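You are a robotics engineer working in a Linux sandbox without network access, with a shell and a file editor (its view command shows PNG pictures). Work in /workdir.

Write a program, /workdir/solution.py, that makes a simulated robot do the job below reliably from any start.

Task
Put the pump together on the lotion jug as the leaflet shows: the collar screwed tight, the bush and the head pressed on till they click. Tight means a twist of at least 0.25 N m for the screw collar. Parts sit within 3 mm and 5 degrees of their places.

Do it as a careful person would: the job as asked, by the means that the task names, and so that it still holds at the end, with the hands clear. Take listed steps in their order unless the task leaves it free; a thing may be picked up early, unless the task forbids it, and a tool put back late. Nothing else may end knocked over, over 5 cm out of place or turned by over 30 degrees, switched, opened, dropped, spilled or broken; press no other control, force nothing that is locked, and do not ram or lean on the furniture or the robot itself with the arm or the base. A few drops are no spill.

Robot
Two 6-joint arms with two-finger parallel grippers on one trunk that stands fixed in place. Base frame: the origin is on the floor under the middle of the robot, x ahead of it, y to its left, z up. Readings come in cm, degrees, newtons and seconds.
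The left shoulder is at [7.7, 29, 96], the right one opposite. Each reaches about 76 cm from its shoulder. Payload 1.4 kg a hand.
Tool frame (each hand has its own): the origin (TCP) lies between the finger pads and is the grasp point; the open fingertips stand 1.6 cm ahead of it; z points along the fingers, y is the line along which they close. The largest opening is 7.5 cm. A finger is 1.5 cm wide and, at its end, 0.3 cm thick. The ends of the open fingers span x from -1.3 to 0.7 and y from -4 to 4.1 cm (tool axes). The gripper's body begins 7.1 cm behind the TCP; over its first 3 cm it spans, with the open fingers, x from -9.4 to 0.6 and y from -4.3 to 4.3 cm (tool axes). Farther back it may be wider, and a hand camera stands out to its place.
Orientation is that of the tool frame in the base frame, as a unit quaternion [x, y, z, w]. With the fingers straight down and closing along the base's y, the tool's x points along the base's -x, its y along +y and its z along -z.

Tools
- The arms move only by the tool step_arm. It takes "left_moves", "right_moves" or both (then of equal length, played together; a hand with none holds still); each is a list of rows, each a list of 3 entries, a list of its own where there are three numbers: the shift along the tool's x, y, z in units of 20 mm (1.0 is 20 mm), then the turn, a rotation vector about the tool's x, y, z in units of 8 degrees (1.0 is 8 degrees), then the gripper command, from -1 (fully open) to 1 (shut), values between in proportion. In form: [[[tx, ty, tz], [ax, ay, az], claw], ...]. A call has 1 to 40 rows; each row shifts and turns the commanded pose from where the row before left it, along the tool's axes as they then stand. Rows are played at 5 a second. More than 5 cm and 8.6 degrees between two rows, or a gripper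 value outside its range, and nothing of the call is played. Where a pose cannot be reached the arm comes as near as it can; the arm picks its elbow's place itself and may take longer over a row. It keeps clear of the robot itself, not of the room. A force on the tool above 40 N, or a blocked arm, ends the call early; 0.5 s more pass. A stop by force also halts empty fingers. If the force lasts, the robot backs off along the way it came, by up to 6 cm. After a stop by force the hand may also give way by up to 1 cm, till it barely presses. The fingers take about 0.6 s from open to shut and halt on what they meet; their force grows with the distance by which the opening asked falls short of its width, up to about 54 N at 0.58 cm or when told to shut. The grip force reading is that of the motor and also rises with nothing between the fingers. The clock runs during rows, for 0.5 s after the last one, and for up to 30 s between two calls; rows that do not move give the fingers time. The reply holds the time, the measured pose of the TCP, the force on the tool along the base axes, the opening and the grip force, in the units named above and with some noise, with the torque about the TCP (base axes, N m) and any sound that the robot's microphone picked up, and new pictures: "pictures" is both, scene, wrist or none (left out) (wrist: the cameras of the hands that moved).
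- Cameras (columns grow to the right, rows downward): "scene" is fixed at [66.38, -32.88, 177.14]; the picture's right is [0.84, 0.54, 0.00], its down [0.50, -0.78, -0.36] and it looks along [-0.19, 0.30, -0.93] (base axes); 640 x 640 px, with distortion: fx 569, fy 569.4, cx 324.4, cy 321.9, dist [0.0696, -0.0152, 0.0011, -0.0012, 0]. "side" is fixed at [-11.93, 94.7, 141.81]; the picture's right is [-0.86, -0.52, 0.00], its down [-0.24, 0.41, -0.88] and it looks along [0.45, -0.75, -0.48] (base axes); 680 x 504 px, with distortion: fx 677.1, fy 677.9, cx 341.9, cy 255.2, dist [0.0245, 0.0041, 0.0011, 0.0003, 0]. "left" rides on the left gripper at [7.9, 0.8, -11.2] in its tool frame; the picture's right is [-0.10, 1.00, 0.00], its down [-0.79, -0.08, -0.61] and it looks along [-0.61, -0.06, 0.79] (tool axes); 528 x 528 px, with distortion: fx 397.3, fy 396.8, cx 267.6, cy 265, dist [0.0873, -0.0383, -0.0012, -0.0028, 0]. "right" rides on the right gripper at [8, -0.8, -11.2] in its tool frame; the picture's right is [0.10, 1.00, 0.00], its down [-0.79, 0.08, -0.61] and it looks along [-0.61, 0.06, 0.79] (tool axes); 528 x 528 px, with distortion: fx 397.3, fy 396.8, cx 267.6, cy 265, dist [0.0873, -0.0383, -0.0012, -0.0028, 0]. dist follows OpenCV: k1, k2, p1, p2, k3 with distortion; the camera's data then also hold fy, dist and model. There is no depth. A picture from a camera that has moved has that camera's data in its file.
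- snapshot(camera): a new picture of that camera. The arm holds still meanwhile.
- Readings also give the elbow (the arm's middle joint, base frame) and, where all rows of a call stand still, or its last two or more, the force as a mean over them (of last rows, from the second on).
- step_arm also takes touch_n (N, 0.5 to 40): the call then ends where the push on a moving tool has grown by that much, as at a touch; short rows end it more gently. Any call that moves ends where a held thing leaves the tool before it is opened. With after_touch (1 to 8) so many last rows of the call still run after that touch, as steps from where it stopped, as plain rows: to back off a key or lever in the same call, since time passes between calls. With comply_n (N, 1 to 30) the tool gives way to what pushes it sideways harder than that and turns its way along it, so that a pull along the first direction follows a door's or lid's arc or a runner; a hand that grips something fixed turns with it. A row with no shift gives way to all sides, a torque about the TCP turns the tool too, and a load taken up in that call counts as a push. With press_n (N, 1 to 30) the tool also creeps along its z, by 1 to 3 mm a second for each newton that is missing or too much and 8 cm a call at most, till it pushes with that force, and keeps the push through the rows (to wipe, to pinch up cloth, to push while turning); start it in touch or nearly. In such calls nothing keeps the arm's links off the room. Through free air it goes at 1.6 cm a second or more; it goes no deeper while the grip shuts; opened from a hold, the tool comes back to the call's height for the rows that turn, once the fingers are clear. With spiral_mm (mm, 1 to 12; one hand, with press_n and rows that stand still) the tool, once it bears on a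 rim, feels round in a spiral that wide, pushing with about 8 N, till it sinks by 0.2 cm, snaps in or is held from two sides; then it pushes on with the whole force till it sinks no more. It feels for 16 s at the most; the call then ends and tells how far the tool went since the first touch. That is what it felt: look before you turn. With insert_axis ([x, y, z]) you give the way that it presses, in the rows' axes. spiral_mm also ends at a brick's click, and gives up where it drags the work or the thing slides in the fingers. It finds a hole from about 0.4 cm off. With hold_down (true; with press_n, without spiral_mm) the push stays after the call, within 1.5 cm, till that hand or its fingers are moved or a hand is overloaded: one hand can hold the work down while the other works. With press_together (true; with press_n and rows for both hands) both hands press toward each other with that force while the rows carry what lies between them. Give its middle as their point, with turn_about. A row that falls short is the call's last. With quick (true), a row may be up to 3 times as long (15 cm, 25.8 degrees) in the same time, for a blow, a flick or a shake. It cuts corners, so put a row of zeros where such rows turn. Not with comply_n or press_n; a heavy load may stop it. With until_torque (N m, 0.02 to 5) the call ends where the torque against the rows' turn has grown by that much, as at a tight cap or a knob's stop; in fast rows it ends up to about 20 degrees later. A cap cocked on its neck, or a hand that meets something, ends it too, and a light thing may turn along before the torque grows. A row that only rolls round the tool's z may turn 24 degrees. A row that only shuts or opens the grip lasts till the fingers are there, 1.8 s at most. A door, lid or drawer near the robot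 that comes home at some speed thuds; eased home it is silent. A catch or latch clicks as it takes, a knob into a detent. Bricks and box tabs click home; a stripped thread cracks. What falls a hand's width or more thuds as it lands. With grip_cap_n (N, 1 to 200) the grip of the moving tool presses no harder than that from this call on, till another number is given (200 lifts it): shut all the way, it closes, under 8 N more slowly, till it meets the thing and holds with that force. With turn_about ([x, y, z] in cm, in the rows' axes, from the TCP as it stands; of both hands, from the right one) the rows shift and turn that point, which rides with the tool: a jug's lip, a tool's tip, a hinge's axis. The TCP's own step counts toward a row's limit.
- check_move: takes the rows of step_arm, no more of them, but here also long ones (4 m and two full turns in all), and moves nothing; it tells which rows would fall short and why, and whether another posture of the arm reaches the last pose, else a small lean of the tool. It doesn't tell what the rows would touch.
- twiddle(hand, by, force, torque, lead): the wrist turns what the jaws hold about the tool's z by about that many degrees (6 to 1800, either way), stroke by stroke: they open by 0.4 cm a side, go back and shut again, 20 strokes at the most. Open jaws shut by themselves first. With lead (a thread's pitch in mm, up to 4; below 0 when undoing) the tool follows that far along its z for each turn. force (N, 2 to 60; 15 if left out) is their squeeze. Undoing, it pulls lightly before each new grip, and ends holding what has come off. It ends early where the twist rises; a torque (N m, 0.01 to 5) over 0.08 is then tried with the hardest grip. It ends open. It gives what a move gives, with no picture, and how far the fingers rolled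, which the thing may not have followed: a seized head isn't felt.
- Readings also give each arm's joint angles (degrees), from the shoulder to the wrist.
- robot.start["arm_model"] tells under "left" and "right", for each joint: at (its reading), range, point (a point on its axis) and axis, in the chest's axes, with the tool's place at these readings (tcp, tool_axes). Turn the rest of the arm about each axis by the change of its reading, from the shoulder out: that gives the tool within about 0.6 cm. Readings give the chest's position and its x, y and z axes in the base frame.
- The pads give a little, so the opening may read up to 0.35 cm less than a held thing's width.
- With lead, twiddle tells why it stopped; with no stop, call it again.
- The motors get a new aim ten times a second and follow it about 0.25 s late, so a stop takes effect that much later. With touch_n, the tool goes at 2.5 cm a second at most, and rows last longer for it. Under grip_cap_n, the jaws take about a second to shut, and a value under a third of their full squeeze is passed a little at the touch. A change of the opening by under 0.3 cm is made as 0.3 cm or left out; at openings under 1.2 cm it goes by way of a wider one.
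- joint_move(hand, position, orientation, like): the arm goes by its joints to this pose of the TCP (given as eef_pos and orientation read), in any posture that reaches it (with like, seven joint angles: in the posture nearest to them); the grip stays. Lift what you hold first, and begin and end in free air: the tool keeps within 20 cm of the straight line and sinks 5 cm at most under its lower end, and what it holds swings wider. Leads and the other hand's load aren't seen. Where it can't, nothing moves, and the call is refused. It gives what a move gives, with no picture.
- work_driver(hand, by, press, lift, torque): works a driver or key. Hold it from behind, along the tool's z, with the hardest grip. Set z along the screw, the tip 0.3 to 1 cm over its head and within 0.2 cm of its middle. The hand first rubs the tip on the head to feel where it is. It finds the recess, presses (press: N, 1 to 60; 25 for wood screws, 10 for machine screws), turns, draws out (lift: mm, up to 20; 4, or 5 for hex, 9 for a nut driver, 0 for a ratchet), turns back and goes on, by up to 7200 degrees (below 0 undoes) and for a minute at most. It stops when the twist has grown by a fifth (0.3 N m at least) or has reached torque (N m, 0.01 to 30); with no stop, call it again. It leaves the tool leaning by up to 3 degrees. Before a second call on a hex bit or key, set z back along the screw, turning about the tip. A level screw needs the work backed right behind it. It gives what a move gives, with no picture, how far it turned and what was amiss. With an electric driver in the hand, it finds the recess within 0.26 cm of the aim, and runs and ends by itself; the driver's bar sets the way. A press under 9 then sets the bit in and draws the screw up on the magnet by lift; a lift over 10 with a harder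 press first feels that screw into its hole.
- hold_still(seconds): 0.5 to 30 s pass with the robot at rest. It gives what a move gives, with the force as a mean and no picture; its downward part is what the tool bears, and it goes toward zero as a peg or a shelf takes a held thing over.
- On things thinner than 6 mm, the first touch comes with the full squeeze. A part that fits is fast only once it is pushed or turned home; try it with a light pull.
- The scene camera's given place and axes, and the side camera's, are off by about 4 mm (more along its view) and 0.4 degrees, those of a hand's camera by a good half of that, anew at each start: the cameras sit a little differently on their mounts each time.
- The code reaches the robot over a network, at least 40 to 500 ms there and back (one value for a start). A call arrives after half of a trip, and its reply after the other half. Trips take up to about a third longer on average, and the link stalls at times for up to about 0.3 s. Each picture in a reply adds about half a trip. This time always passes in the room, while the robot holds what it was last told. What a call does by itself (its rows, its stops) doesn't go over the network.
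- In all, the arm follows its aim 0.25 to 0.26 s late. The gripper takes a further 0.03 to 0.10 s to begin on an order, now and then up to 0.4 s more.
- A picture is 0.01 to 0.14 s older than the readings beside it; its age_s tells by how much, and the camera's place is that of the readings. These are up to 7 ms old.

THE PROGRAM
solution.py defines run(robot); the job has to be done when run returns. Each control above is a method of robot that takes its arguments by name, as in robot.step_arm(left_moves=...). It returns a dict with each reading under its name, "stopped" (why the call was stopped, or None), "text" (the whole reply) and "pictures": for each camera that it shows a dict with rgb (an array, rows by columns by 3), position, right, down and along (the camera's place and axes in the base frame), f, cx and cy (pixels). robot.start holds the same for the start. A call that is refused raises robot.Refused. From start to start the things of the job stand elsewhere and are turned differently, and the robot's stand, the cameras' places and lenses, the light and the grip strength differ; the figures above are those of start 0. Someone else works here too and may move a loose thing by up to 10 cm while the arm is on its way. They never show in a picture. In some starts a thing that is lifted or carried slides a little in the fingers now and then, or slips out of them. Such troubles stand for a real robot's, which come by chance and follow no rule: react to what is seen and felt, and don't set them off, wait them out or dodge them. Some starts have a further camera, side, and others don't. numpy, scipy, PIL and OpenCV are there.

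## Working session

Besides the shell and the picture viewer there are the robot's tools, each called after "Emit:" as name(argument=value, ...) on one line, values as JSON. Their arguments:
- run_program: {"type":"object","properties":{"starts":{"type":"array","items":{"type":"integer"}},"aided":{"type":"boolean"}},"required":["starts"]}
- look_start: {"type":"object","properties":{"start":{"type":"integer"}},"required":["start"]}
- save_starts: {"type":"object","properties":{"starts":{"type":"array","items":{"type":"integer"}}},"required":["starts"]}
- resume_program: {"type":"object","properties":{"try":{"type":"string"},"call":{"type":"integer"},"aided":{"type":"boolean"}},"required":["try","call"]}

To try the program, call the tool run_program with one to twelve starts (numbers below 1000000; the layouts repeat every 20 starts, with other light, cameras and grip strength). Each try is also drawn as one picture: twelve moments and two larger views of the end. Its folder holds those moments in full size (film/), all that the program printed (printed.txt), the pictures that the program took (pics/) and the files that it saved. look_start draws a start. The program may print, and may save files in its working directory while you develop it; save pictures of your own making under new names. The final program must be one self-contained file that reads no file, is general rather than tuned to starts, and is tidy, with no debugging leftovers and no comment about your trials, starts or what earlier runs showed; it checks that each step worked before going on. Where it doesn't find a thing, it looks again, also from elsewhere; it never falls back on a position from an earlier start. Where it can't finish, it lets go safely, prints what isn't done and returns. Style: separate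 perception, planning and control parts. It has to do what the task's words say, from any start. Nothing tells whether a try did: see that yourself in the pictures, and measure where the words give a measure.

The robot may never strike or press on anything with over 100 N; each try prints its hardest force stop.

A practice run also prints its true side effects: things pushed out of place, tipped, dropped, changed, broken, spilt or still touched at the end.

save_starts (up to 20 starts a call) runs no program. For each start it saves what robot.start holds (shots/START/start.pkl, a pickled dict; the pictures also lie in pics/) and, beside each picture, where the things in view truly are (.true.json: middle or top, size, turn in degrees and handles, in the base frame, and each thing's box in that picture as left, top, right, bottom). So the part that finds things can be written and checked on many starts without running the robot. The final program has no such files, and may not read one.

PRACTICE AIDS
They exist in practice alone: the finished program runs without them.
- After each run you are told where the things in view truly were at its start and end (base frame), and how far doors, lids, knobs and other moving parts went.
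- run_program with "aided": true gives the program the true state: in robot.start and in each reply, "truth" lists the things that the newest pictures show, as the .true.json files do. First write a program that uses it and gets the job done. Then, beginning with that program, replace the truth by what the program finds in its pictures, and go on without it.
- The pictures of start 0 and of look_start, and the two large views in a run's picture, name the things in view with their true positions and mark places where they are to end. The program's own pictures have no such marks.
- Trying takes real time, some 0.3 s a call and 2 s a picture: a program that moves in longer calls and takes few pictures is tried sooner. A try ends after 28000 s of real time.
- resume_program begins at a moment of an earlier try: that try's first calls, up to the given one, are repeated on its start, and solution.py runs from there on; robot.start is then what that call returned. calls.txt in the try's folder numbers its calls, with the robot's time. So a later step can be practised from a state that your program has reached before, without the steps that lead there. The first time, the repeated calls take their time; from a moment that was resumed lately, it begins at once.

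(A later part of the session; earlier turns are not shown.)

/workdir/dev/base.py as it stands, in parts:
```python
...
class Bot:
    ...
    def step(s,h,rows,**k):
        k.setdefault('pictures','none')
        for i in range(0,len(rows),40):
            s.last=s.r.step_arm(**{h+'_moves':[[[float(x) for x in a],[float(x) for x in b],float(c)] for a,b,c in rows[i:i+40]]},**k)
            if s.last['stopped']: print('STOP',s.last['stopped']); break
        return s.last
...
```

View /workdir/pics/v.png

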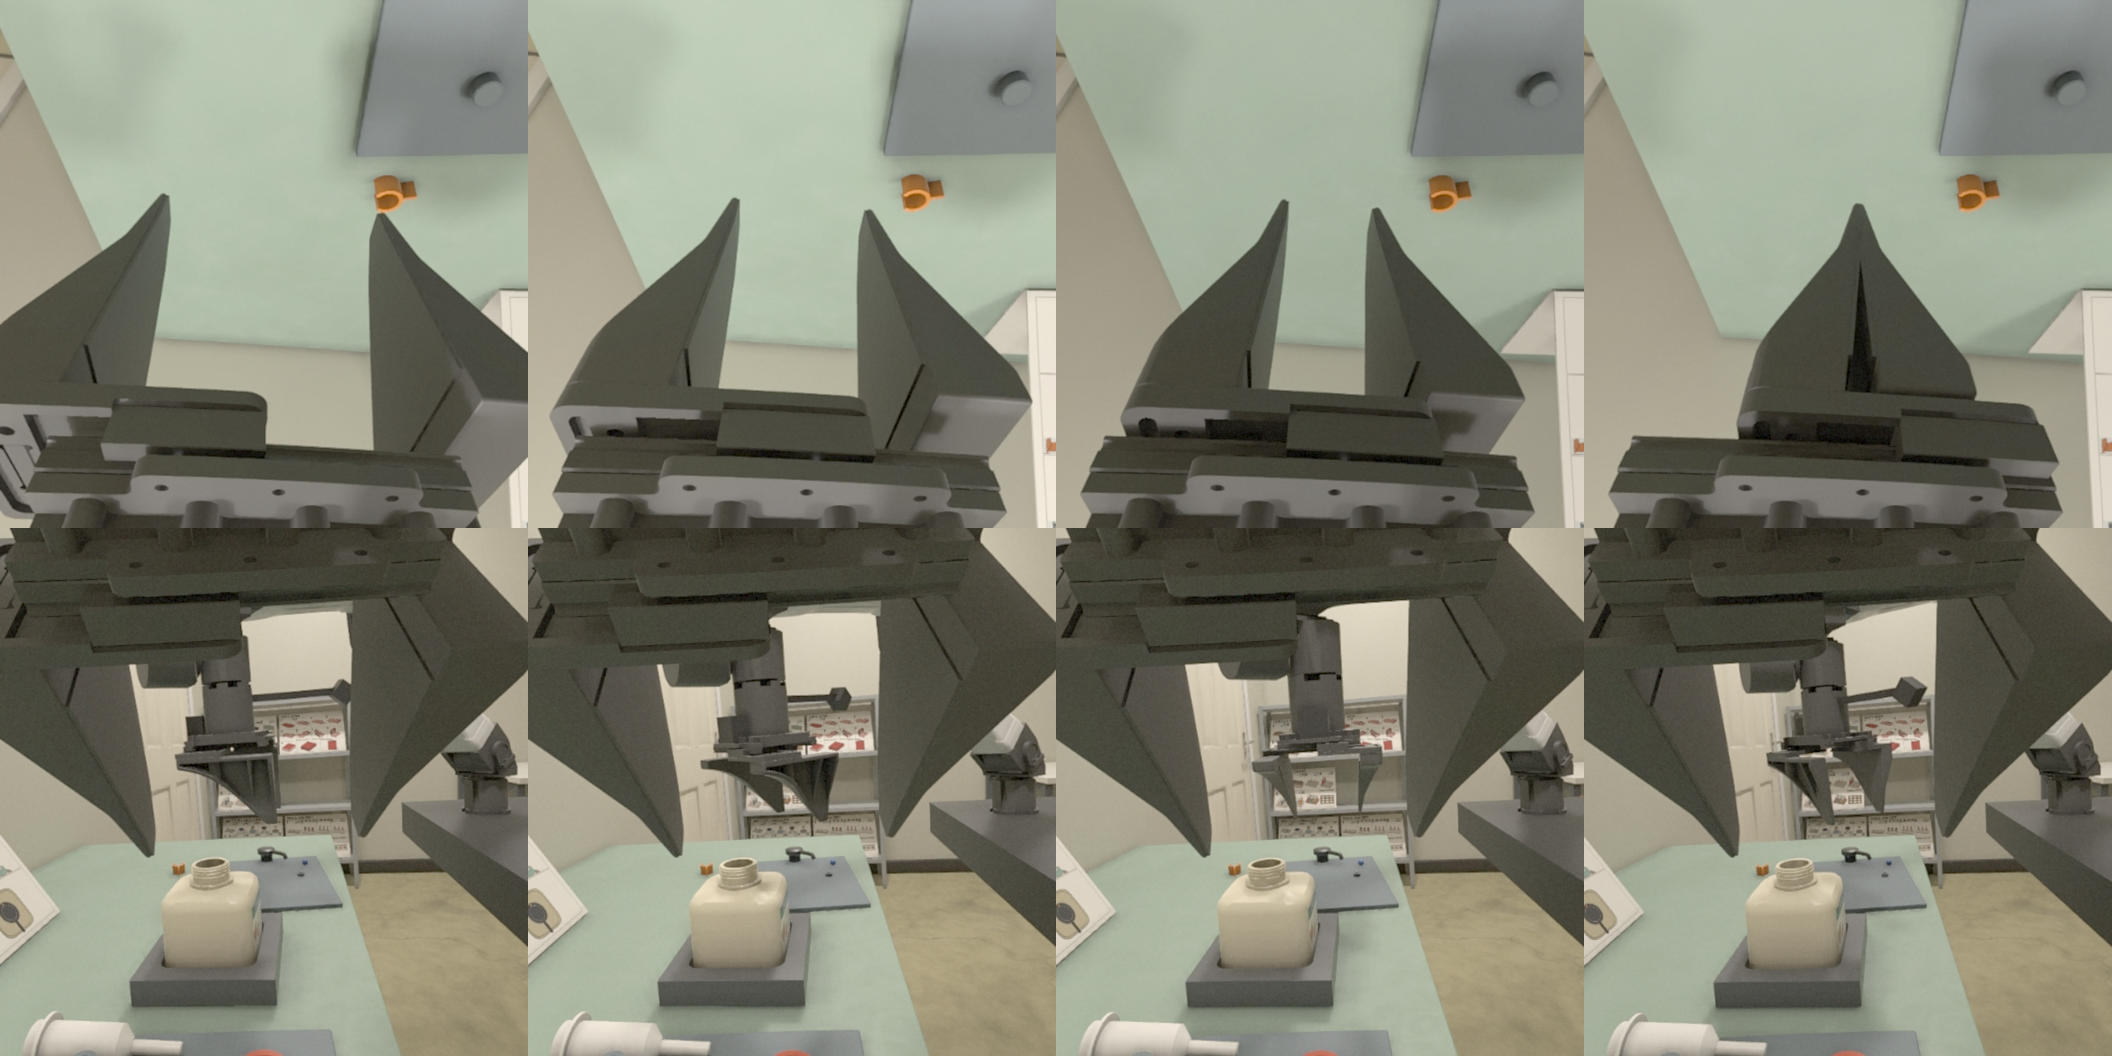

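```bash
cd /workdir; mkdir -p src
cat > src/a_geometry.py <<'E'
# ======================================================================================
# Geometry: frames and solids (lengths in cm, angles in radians unless named otherwise)
# ======================================================================================

UP = np.array([0.0, 0.0, 1.0])
DEG = np.pi / 180


def unit(v):
    v = np.asarray(v, float)
    return v / np.maximum(np.linalg.norm(v, axis=-1, keepdims=True), 1e-12)


def skew(v):
    return np.array([[0, -v[2], v[1]], [v[2], 0, -v[0]], [-v[1], v[0], 0.0]])


def rot(vector):
    return cv2.Rodrigues(np.asarray(vector, float))[0]


def rot_vector(R):
    return Rotation.from_matrix(R[:3, :3]).as_rotvec()


def rot_between(a, b):
    """The smallest rotation that takes direction a to direction b."""
    a, b = unit(a), unit(b)
    axis = np.cross(a, b)
    if np.linalg.norm(axis) < 1e-9:
        axis = np.cross(a, [0.6, 0.8, 0.01])
    return rot(unit(axis) * angle_between(a, b))


def angle_between(a, b):
    return float(np.arccos(np.clip(unit(a) @ unit(b), -1, 1)))


def wrap(angle):
    return (angle + np.pi) % (2 * np.pi) - np.pi


def heading(v):
    return float(np.arctan2(v[1], v[0]))


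def frame(p=(0, 0, 0), R=None):
    T = np.eye(4)
    T[:3, 3] = p
    if R is not None:
        T[:3, :3] = R
    return T


def spin(angle, axis=UP):
    return frame(R=rot(np.asarray(axis) * angle))


def inv(T):
    return frame(-T[:3, :3].T @ T[:3, 3], T[:3, :3].T)


def apply(T, points):
    return np.asarray(points) @ T[:3, :3].T + T[:3, 3]


def nudge(T, step):
    """T shifted by step[:3] and turned by step[3:] about its own origin, in its parent's axes."""
    return frame(T[:3, 3] + step[:3], rot(step[3:]) @ T[:3, :3])


def gap(A, B):
    """The step that nudges A onto B."""
    return np.r_[B[:3, 3] - A[:3, 3], rot_vector(B[:3, :3] @ A[:3, :3].T)]


def blend(A, B, share):
    return nudge(A, gap(A, B) * share)


def along(a, b, spacing):
    """Shares of the way from a to b, about a spacing apart."""
    n = max(1, int(round(np.linalg.norm(np.subtract(b, a)) / spacing)))
    return (np.arange(n) + 0.5) / n


class Lathe:
    """A turned solid, from an anticlockwise (radius, height) profile; a slot may open toward +x."""

    SIDES, CELL, MARGIN = 48, 0.02, 0.6

    def __init__(self, profile, place=None, slot=0.0):
        self.profile = np.array(profile, float)
        self.place = np.eye(4) if place is None else place
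        self.back, self.slot = inv(self.place), slot
        r, z = self.profile.T
        self.centre = apply(self.place, [0, 0, (z.min() + z.max()) / 2])
        self.radius = float(np.hypot(r, z - (z.min() + z.max()) / 2).max())
        self.low = np.array([0.0, z.min() - self.MARGIN])
        self.high = np.array([r.max(), z.max()]) + self.MARGIN
        self.field = self._distance_field()
        self.angles = np.linspace(slot, 2 * np.pi - slot, self.SIDES + 1)

    def _distance_field(self):
        r, z = (np.arange(a, b + self.CELL, self.CELL) for a, b in zip(self.low, self.high))
        grid = np.stack(np.meshgrid(r + 1e-4, z + 1e-4, indexing="ij"), -1)
        nearest, inside = np.full(grid.shape[:2], np.inf), np.zeros(grid.shape[:2], bool)
        for a, b in zip(self.profile, np.roll(self.profile, -1, 0)):
            if a[0] == b[0] == 0:
                continue
            share = np.clip((grid - a) @ (b - a) / ((b - a) @ (b - a)), 0, 1)
            nearest = np.minimum(nearest, np.linalg.norm(grid - a - share[..., None] * (b - a), axis=-1))
            if a[1] != b[1]:
                across = a[0] + (grid[..., 1] - a[1]) * (b[0] - a[0]) / (b[1] - a[1])
                inside ^= ((a[1] > grid[..., 1]) != (b[1] > grid[..., 1])) & (grid[..., 0] < across)
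        return np.where(inside, -nearest, nearest)

    def distance(self, points):
        p = apply(self.back, points)
        r, z = np.hypot(p[..., 0], p[..., 1]), p[..., 2]
        rc, zc = np.minimum(r, self.high[0]), np.clip(z, self.low[1], self.high[1])
        d = self.field[(rc / self.CELL + 0.5).astype(int), ((zc - self.low[1]) / self.CELL + 0.5).astype(int)]
        d = d + np.hypot(r - rc, z - zc)
        if self.slot:
            d = np.maximum(d, p[..., 0] * np.sin(self.slot) - np.abs(p[..., 1]) * np.cos(self.slot))
        return d

    def blocks(self, points, eye):
        """Which of the points the solid hides from the eye."""
        length = np.linalg.norm(eye - points, axis=1)
        ways = (eye - points) / length[:, None]
        middle = np.sum((self.centre - points) * ways, 1)
        square = self.radius ** 2 - np.sum((self.centre - points) ** 2, 1) + middle ** 2
        half = np.sqrt(np.maximum(square, 0))
        first, last = np.maximum(middle - half, 0), np.minimum(middle + half, length)
        hidden = np.zeros(len(points), bool)
        live = np.flatnonzero(first < last)
        at = first[live]
        while len(live):
            d = self.distance(points[live] + ways[live] * at[:, None])
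            hidden[live[d < -0.025]] = True
            at = at + np.maximum(d, 0.07)
            go_on = (d >= -0.025) & (at < last[live])
            live, at = live[go_on], at[go_on]
        return hidden

    def _turned(self, rz, angles):
        return np.column_stack([rz[0] * np.cos(angles), rz[0] * np.sin(angles), np.full(len(angles), rz[1])])

    def _sides(self):
        ends = np.roll(self.profile, -1, 0)
        return self.profile, ends, unit((ends - self.profile) @ [[0, -1], [1, 0]])

    def edges(self, spacing):
        """Rows of point, tangent and the two normals that meet there."""
        starts, ends, normals = self._sides()
        rows, half = [], (self.angles[1] - self.angles[0]) / 2
        for i, (a, b, n) in enumerate(zip(starts, ends, normals)):
            if a[0] > 0:
                span = self.angles[-1] - self.angles[0]
                t = self.angles[0] + span * along(0, span * a[0], spacing)
                rows.append([self._turned(a, t), self._turned((1, 0), t + np.pi / 2),
                             self._turned(normals[i - 1], t), self._turned(n, t)])
            if abs(n[0]) < 0.05 or a[0] == b[0] == 0:
                continue
            t = self.angles if self.slot else self.angles[1:]
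            before, after = self._turned(n, t - half), self._turned(n, t + half)
            if self.slot:
                before[0], after[-1] = self._turned((1, 0), t[[0, -1]] + [-np.pi / 2, np.pi / 2])
            for share in along(a, b, spacing):
                rows.append([self._turned(a + share * (b - a), t), self._turned(unit(b - a), t), before, after])
        rows = np.concatenate([np.stack(row, 1) for row in rows]) @ self.place[:3, :3].T
        rows[:, 0] += self.place[:3, 3]
        return rows

    def skin(self, spacing):
        """Rows of surface point and normal."""
        rows, span = [], self.angles[-1] - self.angles[0]
        for a, b, n in zip(*self._sides()):
            for share in along(a, b, spacing) if a[0] + b[0] > 0 else []:
                rz = a + share * (b - a)
                t = self.angles[0] + span * along(0, span * rz[0], spacing)
                rows.append(np.stack([self._turned(rz, t), self._turned(n, t)], 1))
        rows = np.concatenate(rows) @ self.place[:3, :3].T
        rows[:, 0] += self.place[:3, 3]
        return rows

    def corners(self):
        return apply(self.place, np.concatenate([self._turned(rz, self.angles[::2]) for rz in self.profile]))


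class Hull:
    """The convex solid spanned by some points."""

    def __init__(self, points):
        self.hull = ConvexHull(np.array(points, float))
        self.planes = np.unique(self.hull.equations.round(5), axis=0)
        self.centre = (self.hull.min_bound + self.hull.max_bound) / 2
        self.radius = float(np.linalg.norm(self.hull.points - self.centre, axis=1).max())

    def distance(self, points):
        return (points @ self.planes[:, :3].T + self.planes[:, 3]).max(-1)

    def blocks(self, points, eye):
        here = points @ self.planes[:, :3].T + self.planes[:, 3] + 0.02
        there = self.planes[:, :3] @ eye + self.planes[:, 3] + 0.02
        cut = here / np.where(np.abs(here - there) < 1e-9, 1e-9, here - there)
        enter, leave = np.where(here > 0, cut, 0).max(1), np.where(there > 0, cut, 1).min(1)
        return (enter < leave) & ~((here > 0) & (there > 0)).any(1)

    def edges(self, spacing):
        rows, normals = [], self.hull.equations[:, :3]
        for i, (corners, others) in enumerate(zip(self.hull.simplices, self.hull.neighbors)):
            for k, j in enumerate(others):
                if j > i and normals[i] @ normals[j] < 0.99999:
                    a, b = self.hull.points[np.delete(corners, k)]
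                    rows += [[a + s * (b - a), unit(b - a), normals[i], normals[j]] for s in along(a, b, spacing)]
        return np.array(rows)

    def skin(self, spacing):
        rows, random = [], np.random.default_rng(0)
        for corners, plane in zip(self.hull.points[self.hull.simplices], self.hull.equations):
            area = np.linalg.norm(np.cross(corners[1] - corners[0], corners[2] - corners[0])) / 2
            count = int(area / spacing ** 2 + random.random())
            rows += [[p, plane[:3]] for p in random.dirichlet([1, 1, 1], count) @ corners]
        return np.array(rows).reshape(-1, 2, 3)

    def corners(self):
        return self.hull.points[self.hull.vertices]


def box(xs, ys, zs):
    return Hull([(x, y, z) for x in xs for y in ys for z in zs])


def rod(radius, a, b):
    length = np.linalg.norm(np.subtract(b, a))
    return Lathe([(0, 0), (radius, 0), (radius, length), (0, length)], frame(a, rot_between(UP, np.subtract(b, a))))


def sphere(radius):
    t = np.linspace(0, np.pi, 25)
    return Lathe(np.column_stack([np.sin(t).round(9), -np.cos(t)]) * radius)


class Shape:
    """A union of solids, with its edges and its skin sampled."""

    def __init__(self, solids, spacing=0.12, skin_spacing=0.3):
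        self.solids, self.spacing = solids, spacing
        edges = np.concatenate([solid.edges(spacing) for solid in solids])
        self.edges = edges[self.distance(edges[:, 0]) > -0.03]
        self.creased = np.sum(self.edges[:, 2] * self.edges[:, 3], 1) < np.cos(28 * DEG)
        skin = np.concatenate([solid.skin(skin_spacing) for solid in solids])
        self.skin = skin[self.distance(skin[:, 0]) > -0.03]
        self.corners = np.concatenate([solid.corners() for solid in solids])
        self.centre = (self.corners.min(0) + self.corners.max(0)) / 2
        self.radius = float(np.linalg.norm(self.corners - self.centre, axis=1).max())

    def distance(self, points):
        return np.min([solid.distance(points) for solid in self.solids], axis=0)

    def blocks(self, points, eye):
        hidden = np.zeros(len(points), bool)
        ways = points - eye
        for solid in self.solids:
            share = np.clip(ways @ (solid.centre - eye) / np.sum(ways ** 2, 1), 0, 1)
            near = ~hidden & (np.linalg.norm(eye + share[:, None] * ways - solid.centre, axis=1) < solid.radius)
            if near.any():
                hidden[near] = solid.blocks(points[near], eye)
        return hidden

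    def outline(self, eye):
        """The edges that face the eye as a rim or a crease, and which of them are rims."""
        to_eye = eye - self.edges[:, 0]
        first, second = (np.einsum("ij,ij->i", to_eye, self.edges[:, k]) > 0 for k in (2, 3))
        rim = first != second
        chosen = np.flatnonzero(rim | (first & self.creased))
        return chosen, rim[chosen]
E
cat > src/_head.py <<'E'
import numpy as np
import cv2
from scipy.spatial import ConvexHull
from scipy.spatial.transform import Rotation
E
python3 - <<'E'
import pickle,numpy as np,cv2
from scipy.spatial.transform import Rotation as Rot
np.set_printoptions(precision=4,suppress=True)
for s in (0,1,2,3):
    st=pickle.load(open(f'/workdir/shots/{s}/start.pkl','rb'))
    for h in ('left','right'):
        p=st['pictures'][h]; R=Rot.from_quat(st[h+'_orientation']).as_matrix()
        print(s,h,R.T@(p['position']-st[h+'_eef_pos']),R.T@p['right'],R.T@p['along'],p['cx'],p['cy'],p['dist'])
a=[]
for s in range(8):
    st=pickle.load(open(f'/workdir/shots/{s}/start.pkl','rb'))
    a.append(st['pictures']['right']['rgb'][170:270,130:420,::-1])
cv2.imwrite('/workdir/pics/v.png',cv2.resize(np.hstack([np.vstack(a[:4]),np.vstack(a[4:])]),None,fx=1.5,fy=1.5))
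E
```

```text
0 left [  8.0563   0.7903 -11.2916] [-0.0975  0.9952 -0.0001] [-0.6093 -0.0598  0.7907] 267.6 265.0 [ 0.0873 -0.0383 -0.0012 -0.0028  0.    ]
0 right [  7.9997  -0.8021 -11.1807] [ 0.0974  0.9953 -0.0009] [-0.608   0.0602  0.7917] 267.6 265.0 [ 0.0873 -0.0383 -0.0012 -0.0028  0.    ]
1 left [  8.0387   0.728  -11.284 ] [-0.0965  0.9954 -0.0011] [-0.6094 -0.0582  0.7907] 267.6 265.0 [ 0.0873 -0.0383 -0.0012 -0.0028  0.    ]
1 right [  8.0128  -0.81   -11.2242] [0.0981 0.9952 0.0021] [-0.6091  0.0583  0.7909] 267.6 265.0 [ 0.0873 -0.0383 -0.0012 -0.0028  0.    ]
2 left [  8.0013   0.7207 -11.2617] [-0.0968  0.9954 -0.0004] [-0.6104 -0.059   0.7898] 267.6 265.0 [ 0.0873 -0.0383 -0.0012 -0.0028  0.    ]
2 right [  7.8773  -0.823  -11.1576] [ 0.0979  0.9952 -0.0009] [-0.6102  0.0606  0.79  ] 267.6 265.0 [ 0.0873 -0.0383 -0.0012 -0.0028  0.    ]
3 left [  8.0328   0.8007 -11.2843] [-0.0973  0.9953 -0.0013] [-0.6095 -0.0585  0.7906] 267.6 265.0 [ 0.0873 -0.0383 -0.0012 -0.0028  0.    ]
3 right [  7.9889  -0.8134 -11.1822] [ 0.0978  0.9953 -0.0007] [-0.6102  0.0605  0.7899] 267.6 265.0 [ 0.0873 -0.0383 -0.0012 -0.0028  0.    ]
```

View /workdir/pics/v.png

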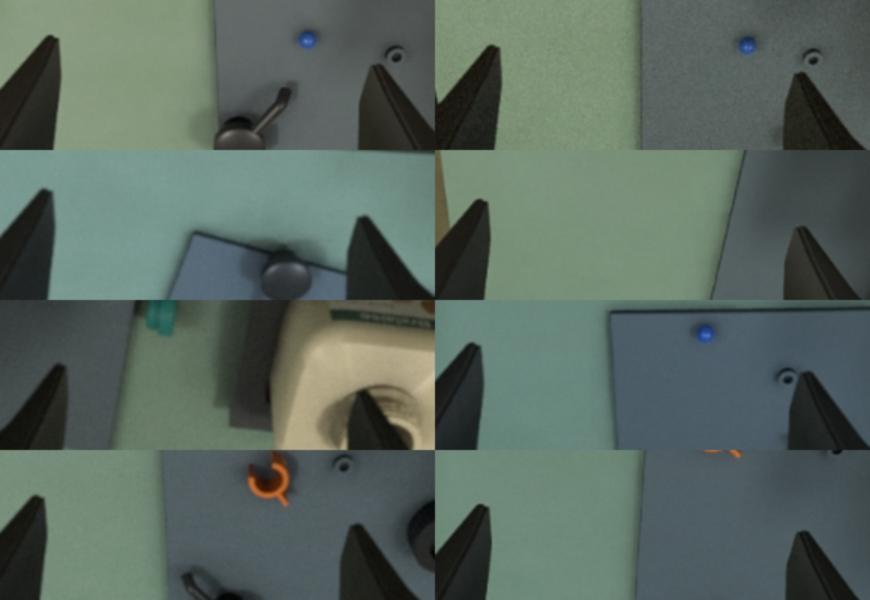

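```bash
cd /workdir; cat > dev/viz.py <<'E'
import cv2,numpy as np
def crop(rgb,x0,y0,x1,y1,k,grid=0,gamma=0.6):
    im=cv2.warpAffine(np.ascontiguousarray(rgb[:,:,::-1]),np.array([[k,0,-x0*k],[0,k,-y0*k]],float),(int((x1-x0)*k),int((y1-y0)*k)),flags=cv2.INTER_CUBIC)
    im=(255*(im/255.)**gamma).astype('uint8')
    if grid:
        for x in range(-(-x0//grid)*grid,x1,grid):
            cv2.putText(im,str(x),(int((x-x0)*k),12),0,.4,(0,255,255),1)
            for y in range(-(-y0//grid)*grid,y1,grid): cv2.circle(im,(int((x-x0)*k),int((y-y0)*k)),1,(0,0,255),-1)
        for y in range(-(-y0//grid)*grid,y1,grid): cv2.putText(im,str(y),(0,int((y-y0)*k)),0,.4,(0,255,255),1)
    return im
def dots(im,uv,x0,y0,k,c=(0,0,255),r=1):
    for u in uv: cv2.circle(im,(int(round((u[0]-x0)*k*8)),int(round((u[1]-y0)*k*8))),int(r*8),c,-1,cv2.LINE_AA,3)
def sheet(ims,n,path='/workdir/pics/v.png'):
    h=max(i.shape[0] for i in ims);w=max(i.shape[1] for i in ims)
    ims=[np.pad(i,((0,h-i.shape[0]),(0,w-i.shape[1]),(0,0))) for i in ims]
    while len(ims)%n: ims.append(ims[0]*0)
    cv2.imwrite(path,np.vstack([np.hstack(ims[i:i+n]) for i in range(0,len(ims),n)]))
E
python3 - <<'E'
import sys;sys.path.insert(0,'/workdir/dev')
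from viz import *
import pickle
L=pickle.load(open('/workdir/runs/005_start0/log.pkl','rb'))
a=[l[2]['pictures'][l[1]]['rgb'] for l in L]
sheet([crop(a[0],0,180,528,460,3,20,.45),crop(a[4],0,180,528,460,3,20,.45)],1)
E
```

```text
(no output)
```

View /workdir/pics/v.png

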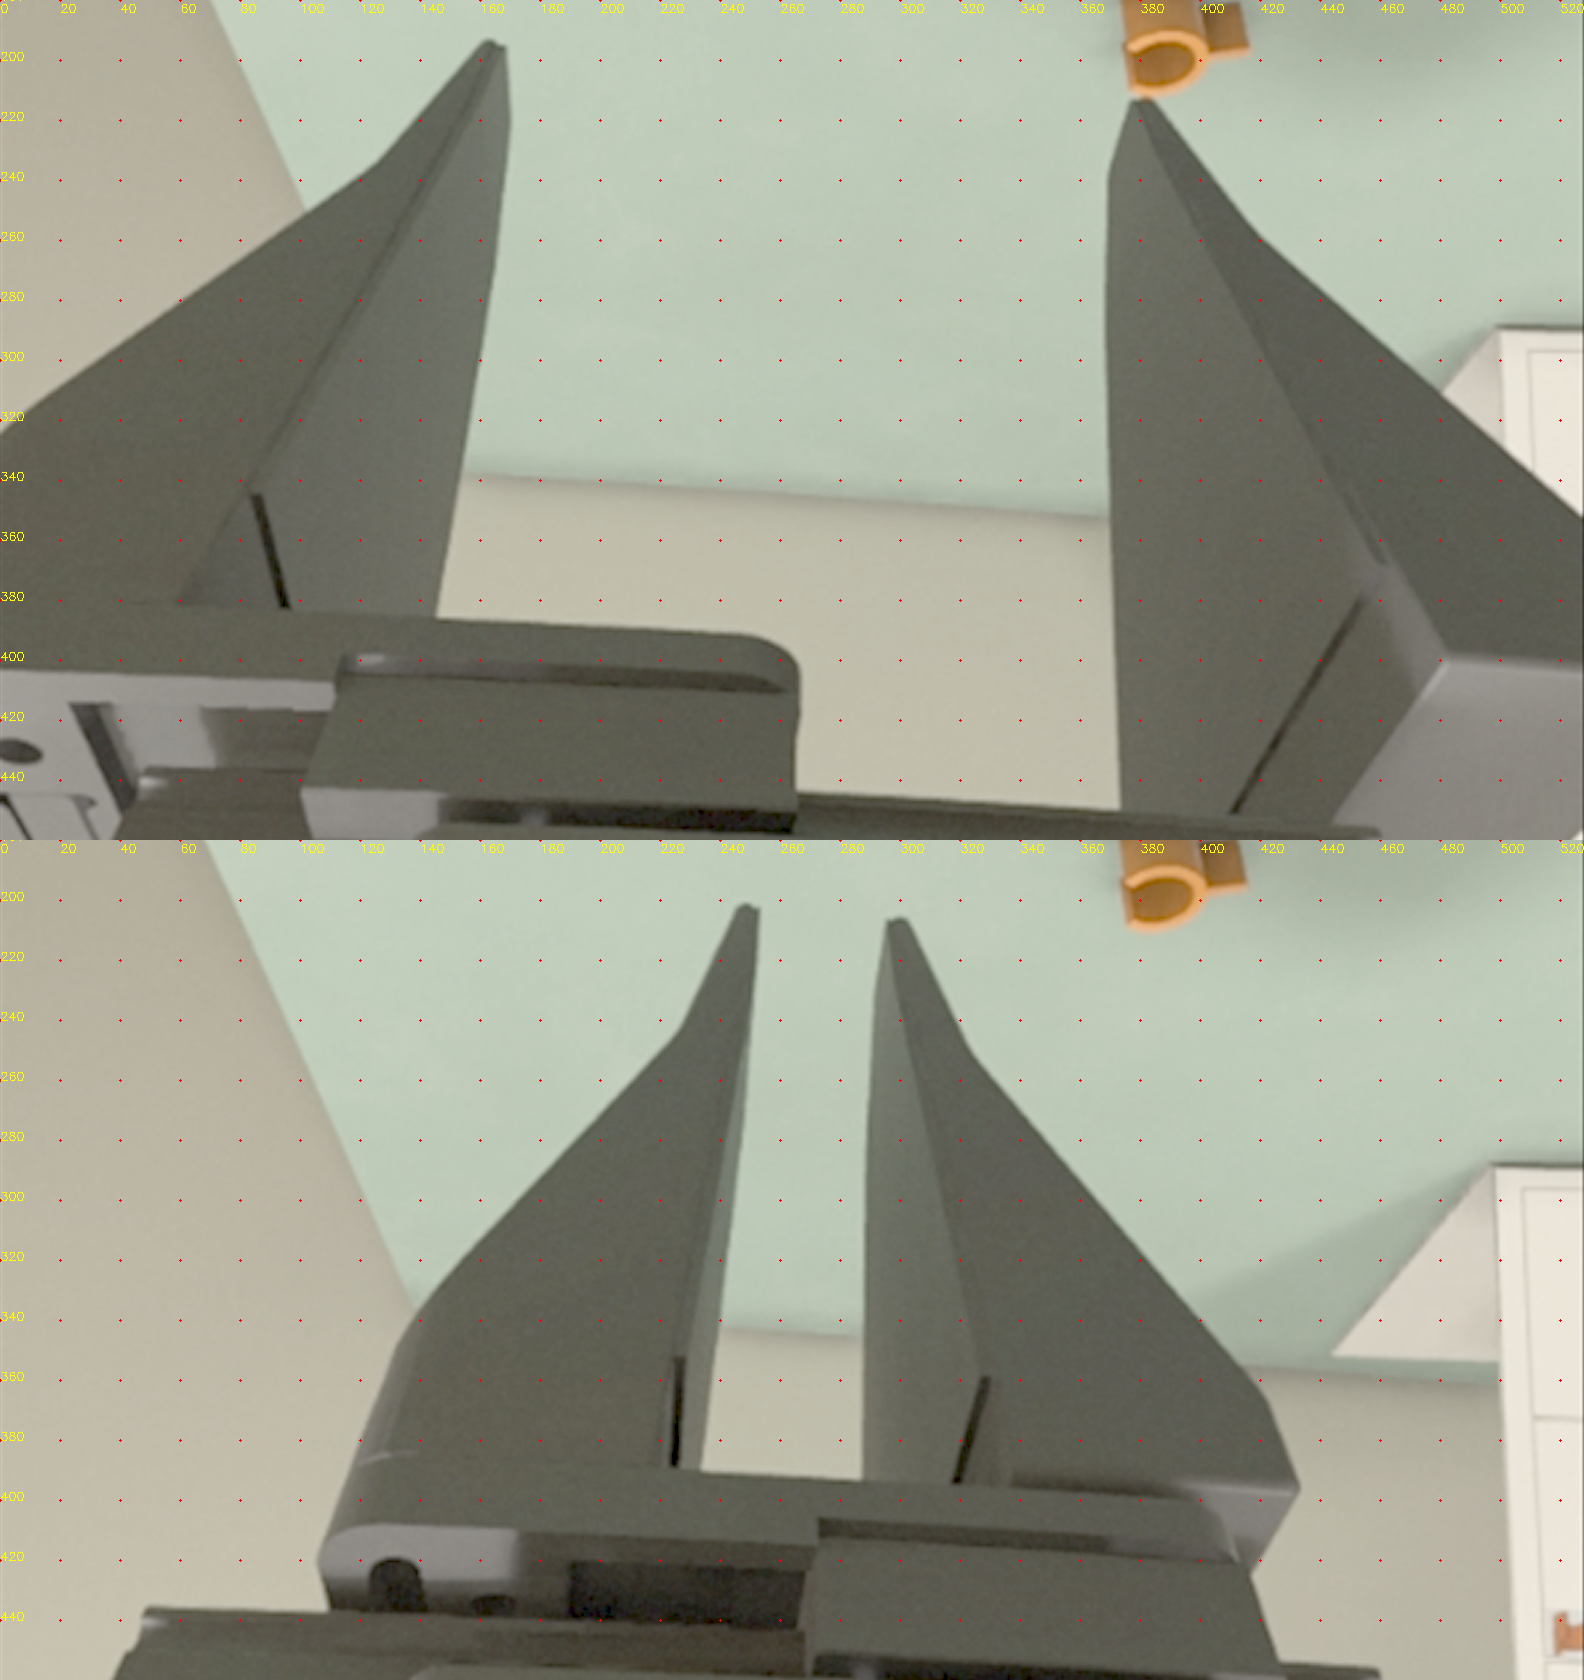

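```bash
cd /workdir; cat > src/d_view.py <<'E'
# ======================================================================================
# Perception 1: pictures, and fitting a shape's outline to them
# ======================================================================================

BINS = 8


class Picture:
    """One picture with its lens. Points are given in the camera's frame."""

    def __init__(self, data):
        self.rgb = np.ascontiguousarray(data["rgb"])
        self.focal = np.array([data["f"], data.get("fy", data["f"])], float)
        self.middle = np.array([data["cx"], data["cy"]], float)
        self.dist = np.array(data.get("dist", np.zeros(5)), float)
        self.size = np.array(self.rgb.shape[1::-1])
        axes = np.column_stack([data["right"], data["down"], data["along"]])
        self.told_pose = frame(data["position"], Rotation.from_matrix(axes).as_matrix())
        self.plain = Relief(self.rgb.astype(np.float32))

    def project(self, points):
        xy = np.clip(points[..., :2] / np.maximum(points[..., 2:], 0.1), -1.1, 1.1)
        x, y = xy[..., 0], xy[..., 1]
        k1, k2, p1, p2, k3 = self.dist
        r2 = x * x + y * y
        radial = 1 + r2 * (k1 + r2 * (k2 + r2 * k3))
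        bent = [x * radial + 2 * p1 * x * y + p2 * (r2 + 2 * x * x),
                y * radial + 2 * p2 * x * y + p1 * (r2 + 2 * y * y)]
        return np.stack(bent, -1) * self.focal + self.middle

    def rays(self, pixels):
        K = np.array([[self.focal[0], 0, self.middle[0]], [0, self.focal[1], self.middle[1]], [0, 0, 1]])
        xy = cv2.undistortPoints(np.array(pixels, float).reshape(-1, 1, 2), K, self.dist)[:, 0]
        return np.column_stack([xy, np.ones(len(xy))])

    def holds(self, pixels, border=2):
        return np.all((pixels >= border) & (pixels <= self.size - 1 - border), axis=-1)

    def flow(self, points, origin):
        """How the points' pixels move with a step (shift, turn about origin) of their body."""
        to_pixel = np.zeros((len(points), 2, 3))
        to_pixel[:, 0, 0] = to_pixel[:, 1, 1] = 1
        to_pixel[:, :, 2] = -points[:, :2] / points[:, 2:]
        to_pixel *= (self.focal / points[:, 2:])[:, :, None]
        return np.concatenate([to_pixel, np.cross((points - origin)[:, None], to_pixel)], 2)


def sample(image, pixels):
    pixels = np.asarray(pixels, np.float32)
    flat = pixels.reshape(-1, 2)
    rows = np.resize(flat, (len(flat) // 512 + 1, 512, 2))
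    values = cv2.remap(image, rows, None, cv2.INTER_LINEAR, borderMode=cv2.BORDER_REPLICATE)
    return values.reshape(-1, *image.shape[2:])[:len(flat)].reshape(pixels.shape[:-1] + image.shape[2:])


class Relief:
    """The slopes of an image, in which edges are sought."""

    def __init__(self, image, floor=None):
        soft = cv2.GaussianBlur(image, (0, 0), 0.6).reshape(*image.shape[:2], -1)
        self.slopes = [cv2.Scharr(soft, cv2.CV_32F, dx, 1 - dx, scale=1 / 32).reshape(soft.shape) for dx in (1, 0)]
        grain = np.median(np.linalg.norm(self.slopes[0][::4, ::4], axis=2))
        self.floor = floor or max(1.6, 1.6 * float(grain))
        self.nearness = {}

    def peaks(self, pixels, normals, reach):
        """Offsets and worth of the clearest edges across each pixel, within reach."""
        offsets = np.arange(-reach - 1, reach + 1.01, 0.5)
        tangents = normals @ [[0, 1], [-1, 0]]
        spots = (pixels[:, None, None] + normals[:, None, None] * offsets[:, None, None]
                 + tangents[:, None, None] * np.array([-1.5, 0, 1.5])[:, None])
        gx, gy = (sample(slope, spots).mean(2) for slope in self.slopes)
        across, lengthwise = (np.linalg.norm(gx * v[:, None, :1] + gy * v[:, None, 1:], axis=2)
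                              for v in (normals, tangents))
        before, here, after = across[:, :-2], across[:, 1:-1], across[:, 2:]
        clear = np.maximum(here - 1.5 * lengthwise[:, 1:-1], 0)
        worth = np.where((here > before) & (here >= after), clear ** 2 / (clear ** 2 + (2 * self.floor) ** 2), 0)
        worth *= np.minimum(1, 0.5 + here / np.maximum(here.max(1, keepdims=True), 1e-6))
        exact = offsets[1:-1] + 0.25 * (after - before) / np.maximum(2 * here - before - after, 1e-6)
        best = np.argsort(-worth, 1)[:, :4]
        return np.take_along_axis(np.clip(exact, -99, 99), best, 1), np.take_along_axis(worth, best, 1)

    def near_edge(self, blur):
        """For each of some directions, how near each pixel is to an edge that lies across it."""
        if not self.nearness:
            gx, gy = self.slopes
            xx, xy, yy = (cv2.blur((a * b).sum(2), (3, 3)) for a, b in ((gx, gx), (gx, gy), (gy, gy)))
            layers = []
            for angle in np.arange(BINS) * np.pi / BINS:
                c, s = np.float32(np.cos(angle)), np.float32(np.sin(angle))
                across = c * c * xx + 2 * c * s * xy + s * s * yy
                clear = np.maximum(across - 4 * (xx + yy - across), 0)
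                layers.append(clear / (clear + np.float32(2.5 * self.floor) ** 2))
            self.nearness[0] = np.array(layers)
        if blur not in self.nearness:
            disc = cv2.getStructuringElement(cv2.MORPH_ELLIPSE, (2 * blur + 1,) * 2)
            self.nearness[blur] = np.array([cv2.GaussianBlur(cv2.dilate(layer, disc), (0, 0), 0.7 * blur)
                                            for layer in self.nearness[0]])
        return self.nearness[blur]


class Outline:
    """The visible edge points of a shape that stands at a pose in the camera's frame."""

    def __init__(self, picture, shape, pose, hidden, most=320):
        eye = inv(pose)[:3, 3]
        chosen, rim = shape.outline(eye)
        points = apply(pose, shape.edges[chosen, 0])
        seen = (points[:, 2] > 3) & picture.holds(picture.project(points))
        chosen, rim, points = chosen[seen], rim[seen], points[seen]
        spacing = shape.spacing * picture.focal[0] / np.median(points[:, 2]) if len(points) else 1
        count = min(int(len(points) * min(1, spacing / 2)), 2 * most)
        keep = np.random.default_rng(0).permutation(len(points))[:count]
        self.in_frame = len(keep)
        keep = keep[~shape.blocks(shape.edges[chosen[keep], 0], eye)]
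        unhidden = len(keep)
        keep = keep[~hidden(points[keep])]
        self.share_seen = len(keep) / max(unhidden, 1)
        keep = keep[:most]
        self.picture, self.index = picture, chosen[keep]
        self.points, self.tangents = shape.edges[self.index, 0], shape.edges[self.index, 1]
        self.rim = rim[keep]
        self.weights = np.where(self.rim, 1.0, 0.6)

    def __len__(self):
        return len(self.points)

    def seen_at(self, pose):
        """Pixels, their normals, and their flow with a step of the pose."""
        points = apply(pose, self.points)
        flow = self.picture.flow(points, pose[:3, 3])
        tangents = unit(np.einsum("nij,nj->ni", flow[:, :, :3], self.tangents @ pose[:3, :3].T))
        return self.picture.project(points), tangents @ [[0, -1], [1, 0]], flow


@dataclass
class Fit:
    """A pose in the camera's frame, and what the picture says about steps from it."""
    pose: np.ndarray
    support: float = 0.0
    count: int = 0
    share_seen: float = 0.0
    surprise: float = 0.0
    information: np.ndarray = None
    pull: np.ndarray = None


class Fitter:
    """Fits one shape to one picture, given a guess of its pose and that guess's covariance."""

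    def __init__(self, picture, relief, shape, guess, covariance, hidden):
        self.picture, self.relief, self.shape, self.hidden = picture, relief, shape, hidden
        self.guess, self.covariance = guess, covariance + 1e-10 * np.eye(6)

    def outline(self, pose):
        return Outline(self.picture, self.shape, pose, self.hidden)

    def best(self, tries=3):
        outline = self.outline(self.guess)
        if len(outline) < 8:
            return Fit(self.guess)
        fits = [self.settle(start, reach) for start, reach in self.starts(outline, tries)]
        return max(fits, key=lambda fit: fit.support - 0.004 * fit.surprise)

    def starts(self, outline, tries):
        """Promising poses, from a random search over what the covariance allows."""
        pixels, normals, flow = (a[:110] for a in outline.seen_at(self.guess))
        weights = outline.weights[:110] / outline.weights[:110].sum()
        root = np.linalg.cholesky(self.covariance)
        sway = np.einsum("ni,nij->nj", normals, flow) @ root
        _, sizes, modes = np.linalg.svd(sway / np.sqrt(len(sway)), full_matrices=False)
        if sizes[0] < 1.2:
            return [(self.guess, 3)]
        sizes, modes = sizes[sizes > 0.4], modes[sizes > 0.4]
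        moves = (flow @ root @ modes.T).reshape(-1, len(modes)).T.astype(np.float32)
        layer = np.round(np.arctan2(normals[:, 1], normals[:, 0]) / np.pi * BINS).astype(int) % BINS
        random = np.random.default_rng(0)
        draws = np.vstack([np.zeros(len(modes)), random.normal(size=(900, len(modes))) * 1.4])
        for blur in [b for b in (8, 4, 2) if b < 0.6 * sizes[0]] + [1]:
            spots = pixels + (draws.astype(np.float32) @ moves).reshape(len(draws), -1, 2)
            spots = np.clip(spots + 0.5, 0, self.picture.size - 1).astype(np.int32)
            score = self.relief.near_edge(blur)[layer, spots[..., 1], spots[..., 0]] @ weights
            ranked = draws[np.argsort(0.004 * np.sum(draws ** 2, 1) - score)]
            leaders = distinct(ranked[:150], sizes, 1.5 * blur + 1, 10)
            jitter = random.normal(size=(len(leaders), 70, len(modes))) * np.minimum(0.6 * blur / sizes, 0.7)
            jitter[:, 0] = 0
            draws = (leaders[:, None] + jitter).reshape(-1, len(modes))
        return [(nudge(self.guess, root @ modes.T @ draw), 4) for draw in leaders[:tries]]

    def settle(self, pose, reach):
        """Robust least squares between the outline and the nearest clear edges."""
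        stiffness = np.linalg.inv(self.covariance)
        fit = Fit(pose)
        for stage, width in enumerate((reach / 2, 1.0, 0.7)):
            if stage < 2:
                outline = self.outline(pose)
            if len(outline) < 8:
                return fit
            pixels, normals, flow = outline.seen_at(pose)
            offsets, worth = self.relief.peaks(pixels, normals, int(np.ceil(2 * width)) + 1)
            worth = worth * self.picture.holds(pixels)[:, None]
            J = np.einsum("ni,nij->nj", normals, flow)
            rows, prior, step = np.arange(len(J)), gap(pose, self.guess), np.zeros(6)
            for _ in range(5):
                match = worth / (1 + ((offsets - (J @ step)[:, None]) / width) ** 2) ** 2
                nearest = match.argmax(1)
                weights = match[rows, nearest] * outline.weights / (1.2 * width) ** 2
                information, pull = (J.T * weights) @ J, (J.T * weights) @ offsets[rows, nearest]
                step = np.linalg.solve(information + stiffness, pull + stiffness @ prior)
            pose = nudge(pose, step)
        misses = offsets - (J @ step)[:, None]
        hits = (np.minimum(1, 1.5 * worth) * np.exp(-(misses / 1.2) ** 4)).max(1)
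        off = gap(self.guess, pose)
        return Fit(pose, float(np.average(hits, weights=outline.weights)), len(outline), outline.share_seen,
                   float(off @ stiffness @ off), information, pull - information @ step)


def distinct(ranked, scales, apart, most):
    """The first rows that lie apart from all those before them."""
    chosen, free = [], np.ones(len(ranked), bool)
    while free.any() and len(chosen) < most:
        chosen.append(ranked[free.argmax()])
        free &= np.linalg.norm((ranked - chosen[-1]) * scales, axis=1) > apart
    return np.array(chosen)
E
cat > src/_head.py <<'E'
from dataclasses import dataclass

import cv2
import numpy as np
from scipy.spatial import ConvexHull
from scipy.spatial.transform import Rotation
E
cat > dev/lib.py <<'E'
import glob,pickle,json,sys,time,os
sys.path.insert(0,'/workdir/dev')
from viz import *
for _f in ['/workdir/src/_head.py']+sorted(glob.glob('/workdir/src/[a-z]_*.py')):
    exec(compile(open(_f).read(),_f,'exec'))
np.set_printoptions(precision=2,suppress=True,linewidth=200)
def tool_pose(r,h): return frame(r[h+'_eef_pos'],Rotation.from_quat(r[h+'_orientation']).as_matrix())
def load_start(s): return pickle.load(open(f'/workdir/shots/{s}/start.pkl','rb'))
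def truth(s):
    T={}
    for c in ['scene','left','right','side']:
        f=f'/workdir/shots/{s}/pics/000_{c}.true.json'
        if not os.path.exists(f): continue
        for t in json.load(open(f))['things']:
            n=t['name']
            if n=='parts board': n='left board' if t['size'][2]>3 else 'right board'
            T[n]=t
    return T
E
python3 - <<'E'
import sys;sys.path.insert(0,'/workdir/dev')
from lib import *
M={}
for h in ('left','right'):
    g=[inv(tool_pose(st,h))@Picture(st['pictures'][h]).told_pose for st in map(load_start,range(20))]
    m=nudge(g[0],np.mean([gap(g[0],x) for x in g],0)); M[h]=m
    print(h,m.round(4).tolist(), np.std([gap(m,x) for x in g],0).round(4))
L=pickle.load(open('/workdir/runs/005_start0/log.pkl','rb'))
p=Picture(L[0][2]['pictures']['right']); m=M['right']
def ray(u): return m[:3,:3]@p.rays([u])[0]
def onplane(u,y): r=ray(u); return m[:3,3]+r*(y-m[1,3])/r[1]
def tri(a,b,s):
    ra,rb=ray(a),ray(b); oa=m[:3,3]-[0,s*3.75,0]; ob=m[:3,3]-[0,s*.75,0]
    t=np.linalg.lstsq(np.c_[ra,-rb],ob-oa,rcond=None)[0]; return oa+t[0]*ra,ob+t[1]*rb
for a,b,s in [((168.3,195),(253,203),-1),((162,193.7),(246.7,201.7),-1),((126,234),(226.7,244),-1),((85.3,345),(226.3,352.3),-1),((377,213.3),(295.7,206.7),1),((369.3,240),(291.7,228),1),((419.3,258.3),(324,250),1),((482.7,399.3),(337.3,394),1)]: print(a,tri(a,b,s))
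for u in [(377,213.3),(369.3,240),(368.3,280),(370,352),(373.3,449),(454,379),(482.7,399.3)]: print(u,onplane(u,3.75-.1))
for u in [(168.3,195),(170,221.7),(165,267),(145.3,385),(85.3,345)]: print(u,onplane(u,-3.75-.1))
def onx(u,x): r=ray(u); return m[:3,3]+r*(x-m[0,3])/r[0]
for u in [(433,396.7),(423,368),(135,343),(120,387),(106,420),(410,402),(425,452)]: print(u,onx(u,0.6))
for u in [(0,325),(0,380),(246,392),(266,403),(266,444),(458,456)]: print(u,onx(u,0.6))
E
```

```text
left [[-0.0972, -0.7869, -0.6093, 7.9771], [0.9953, -0.0768, -0.0596, 0.7846], [0.0001, -0.6122, 0.7907, -11.2781], [0.0, 0.0, 0.0, 1.0]] [0.05 0.05 0.01 0.   0.   0.  ]
right [[0.0976, -0.7869, -0.6093, 7.9697], [0.9952, 0.0771, 0.0599, -0.7879], [-0.0001, -0.6122, 0.7907, -11.2078], [0.0, 0.0, 0.0, 1.0]] [0.05 0.04 0.02 0.   0.   0.  ]
(168.3, 195) (array([0.93, 0.13, 1.53]), array([0.92, 0.13, 1.53]))
(162, 193.7) (array([ 0.92, -0.1 ,  1.59]), array([ 0.92, -0.1 ,  1.59]))
(126, 234) (array([ 0.94, -0.61, -1.11]), array([ 0.9 , -0.61, -1.14]))
(85.3, 345) (array([ 0.94, -0.27, -5.38]), array([ 0.94, -0.27, -5.38]))
(377, 213.3) (array([0.93, 0.18, 1.52]), array([0.93, 0.18, 1.52]))
(369.3, 240) (array([-0.12,  0.13,  1.33]), array([0.06, 0.15, 1.44]))
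(419.3, 258.3) (array([ 0.98,  0.9 , -1.2 ]), array([ 1.  ,  0.9 , -1.19]))
(482.7, 399.3) (array([ 1.18,  0.55, -6.32]), array([ 1.12,  0.55, -6.4 ]))
(377, 213.3) [1.35 3.65 0.76]
(369.3, 240) [0.28 3.65 0.7 ]
(368.3, 280) [-0.71  3.65 -0.37]
(370, 352) [-2.14  3.65 -2.41]
(373.3, 449) [-3.79  3.65 -4.82]
(454, 379) [ 1.51  3.65 -6.14]
(482.7, 399.3) [ 2.04  3.65 -6.95]
(168.3, 195) [ 0.37 -3.85  2.55]
(170, 221.7) [-0.82 -3.85  2.54]
(165, 267) [-2.06 -3.85  1.17]
(145.3, 385) [-4.28 -3.85 -2.68]
(85.3, 345) [ 1.3  -3.85 -5.69]
(433, 396.7) [ 0.6   3.61 -5.94]
(423, 368) [ 0.6   3.64 -5.17]
(135, 343) [ 0.6  -3.13 -4.97]
(120, 387) [ 0.6  -3.12 -6.15]
(106, 420) [ 0.6  -3.16 -6.88]
(410, 402) [ 0.6   3.04 -6.11]
(425, 452) [ 0.6   3.01 -7.2 ]
(0, 325) [ 0.6  -6.17 -4.65]
(0, 380) [ 0.6  -5.44 -6.1 ]
(246, 392) [ 0.6  -0.52 -6.12]
(266, 403) [ 0.6  -0.1  -6.36]
(266, 444) [ 0.6  -0.09 -7.23]
(458, 456) [ 0.6   3.65 -7.23]
```

```bash
cd /workdir; python3 - <<'E'
import sys;sys.path.insert(0,'/workdir/dev')
from lib import *
ims=[]
for s,n in ((1,'left board'),(4,'left board'),(11,'left board'),(1,'right board'),(4,'right board'),(11,'right board')):
    st=load_start(s);T=truth(s);p=Picture(st['pictures']['scene'])
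    B=frame([*T[n]['centre'][:2],74.8])@spin((T[n]['yaw']+90)*DEG)
    g=np.arange(-14,14,1/12)
    P=np.stack([-g[:,None]+0*g,-g[None]+0*g[:,None],0*g+0*g[:,None]],-1)
    im=sample(p.rgb,p.project(apply(inv(p.told_pose)@B,P)))[:,:,::-1]
    im=(255*(im/255)**.6).astype('uint8').copy()
    for a in(-7,0,7):
        for b in(-7,0,7): cv2.circle(im,(168+12*a,168+12*b),1,(0,0,255),-1)
    ims.append(im)
sheet(ims,3)
E
```

```text
(no output)
```

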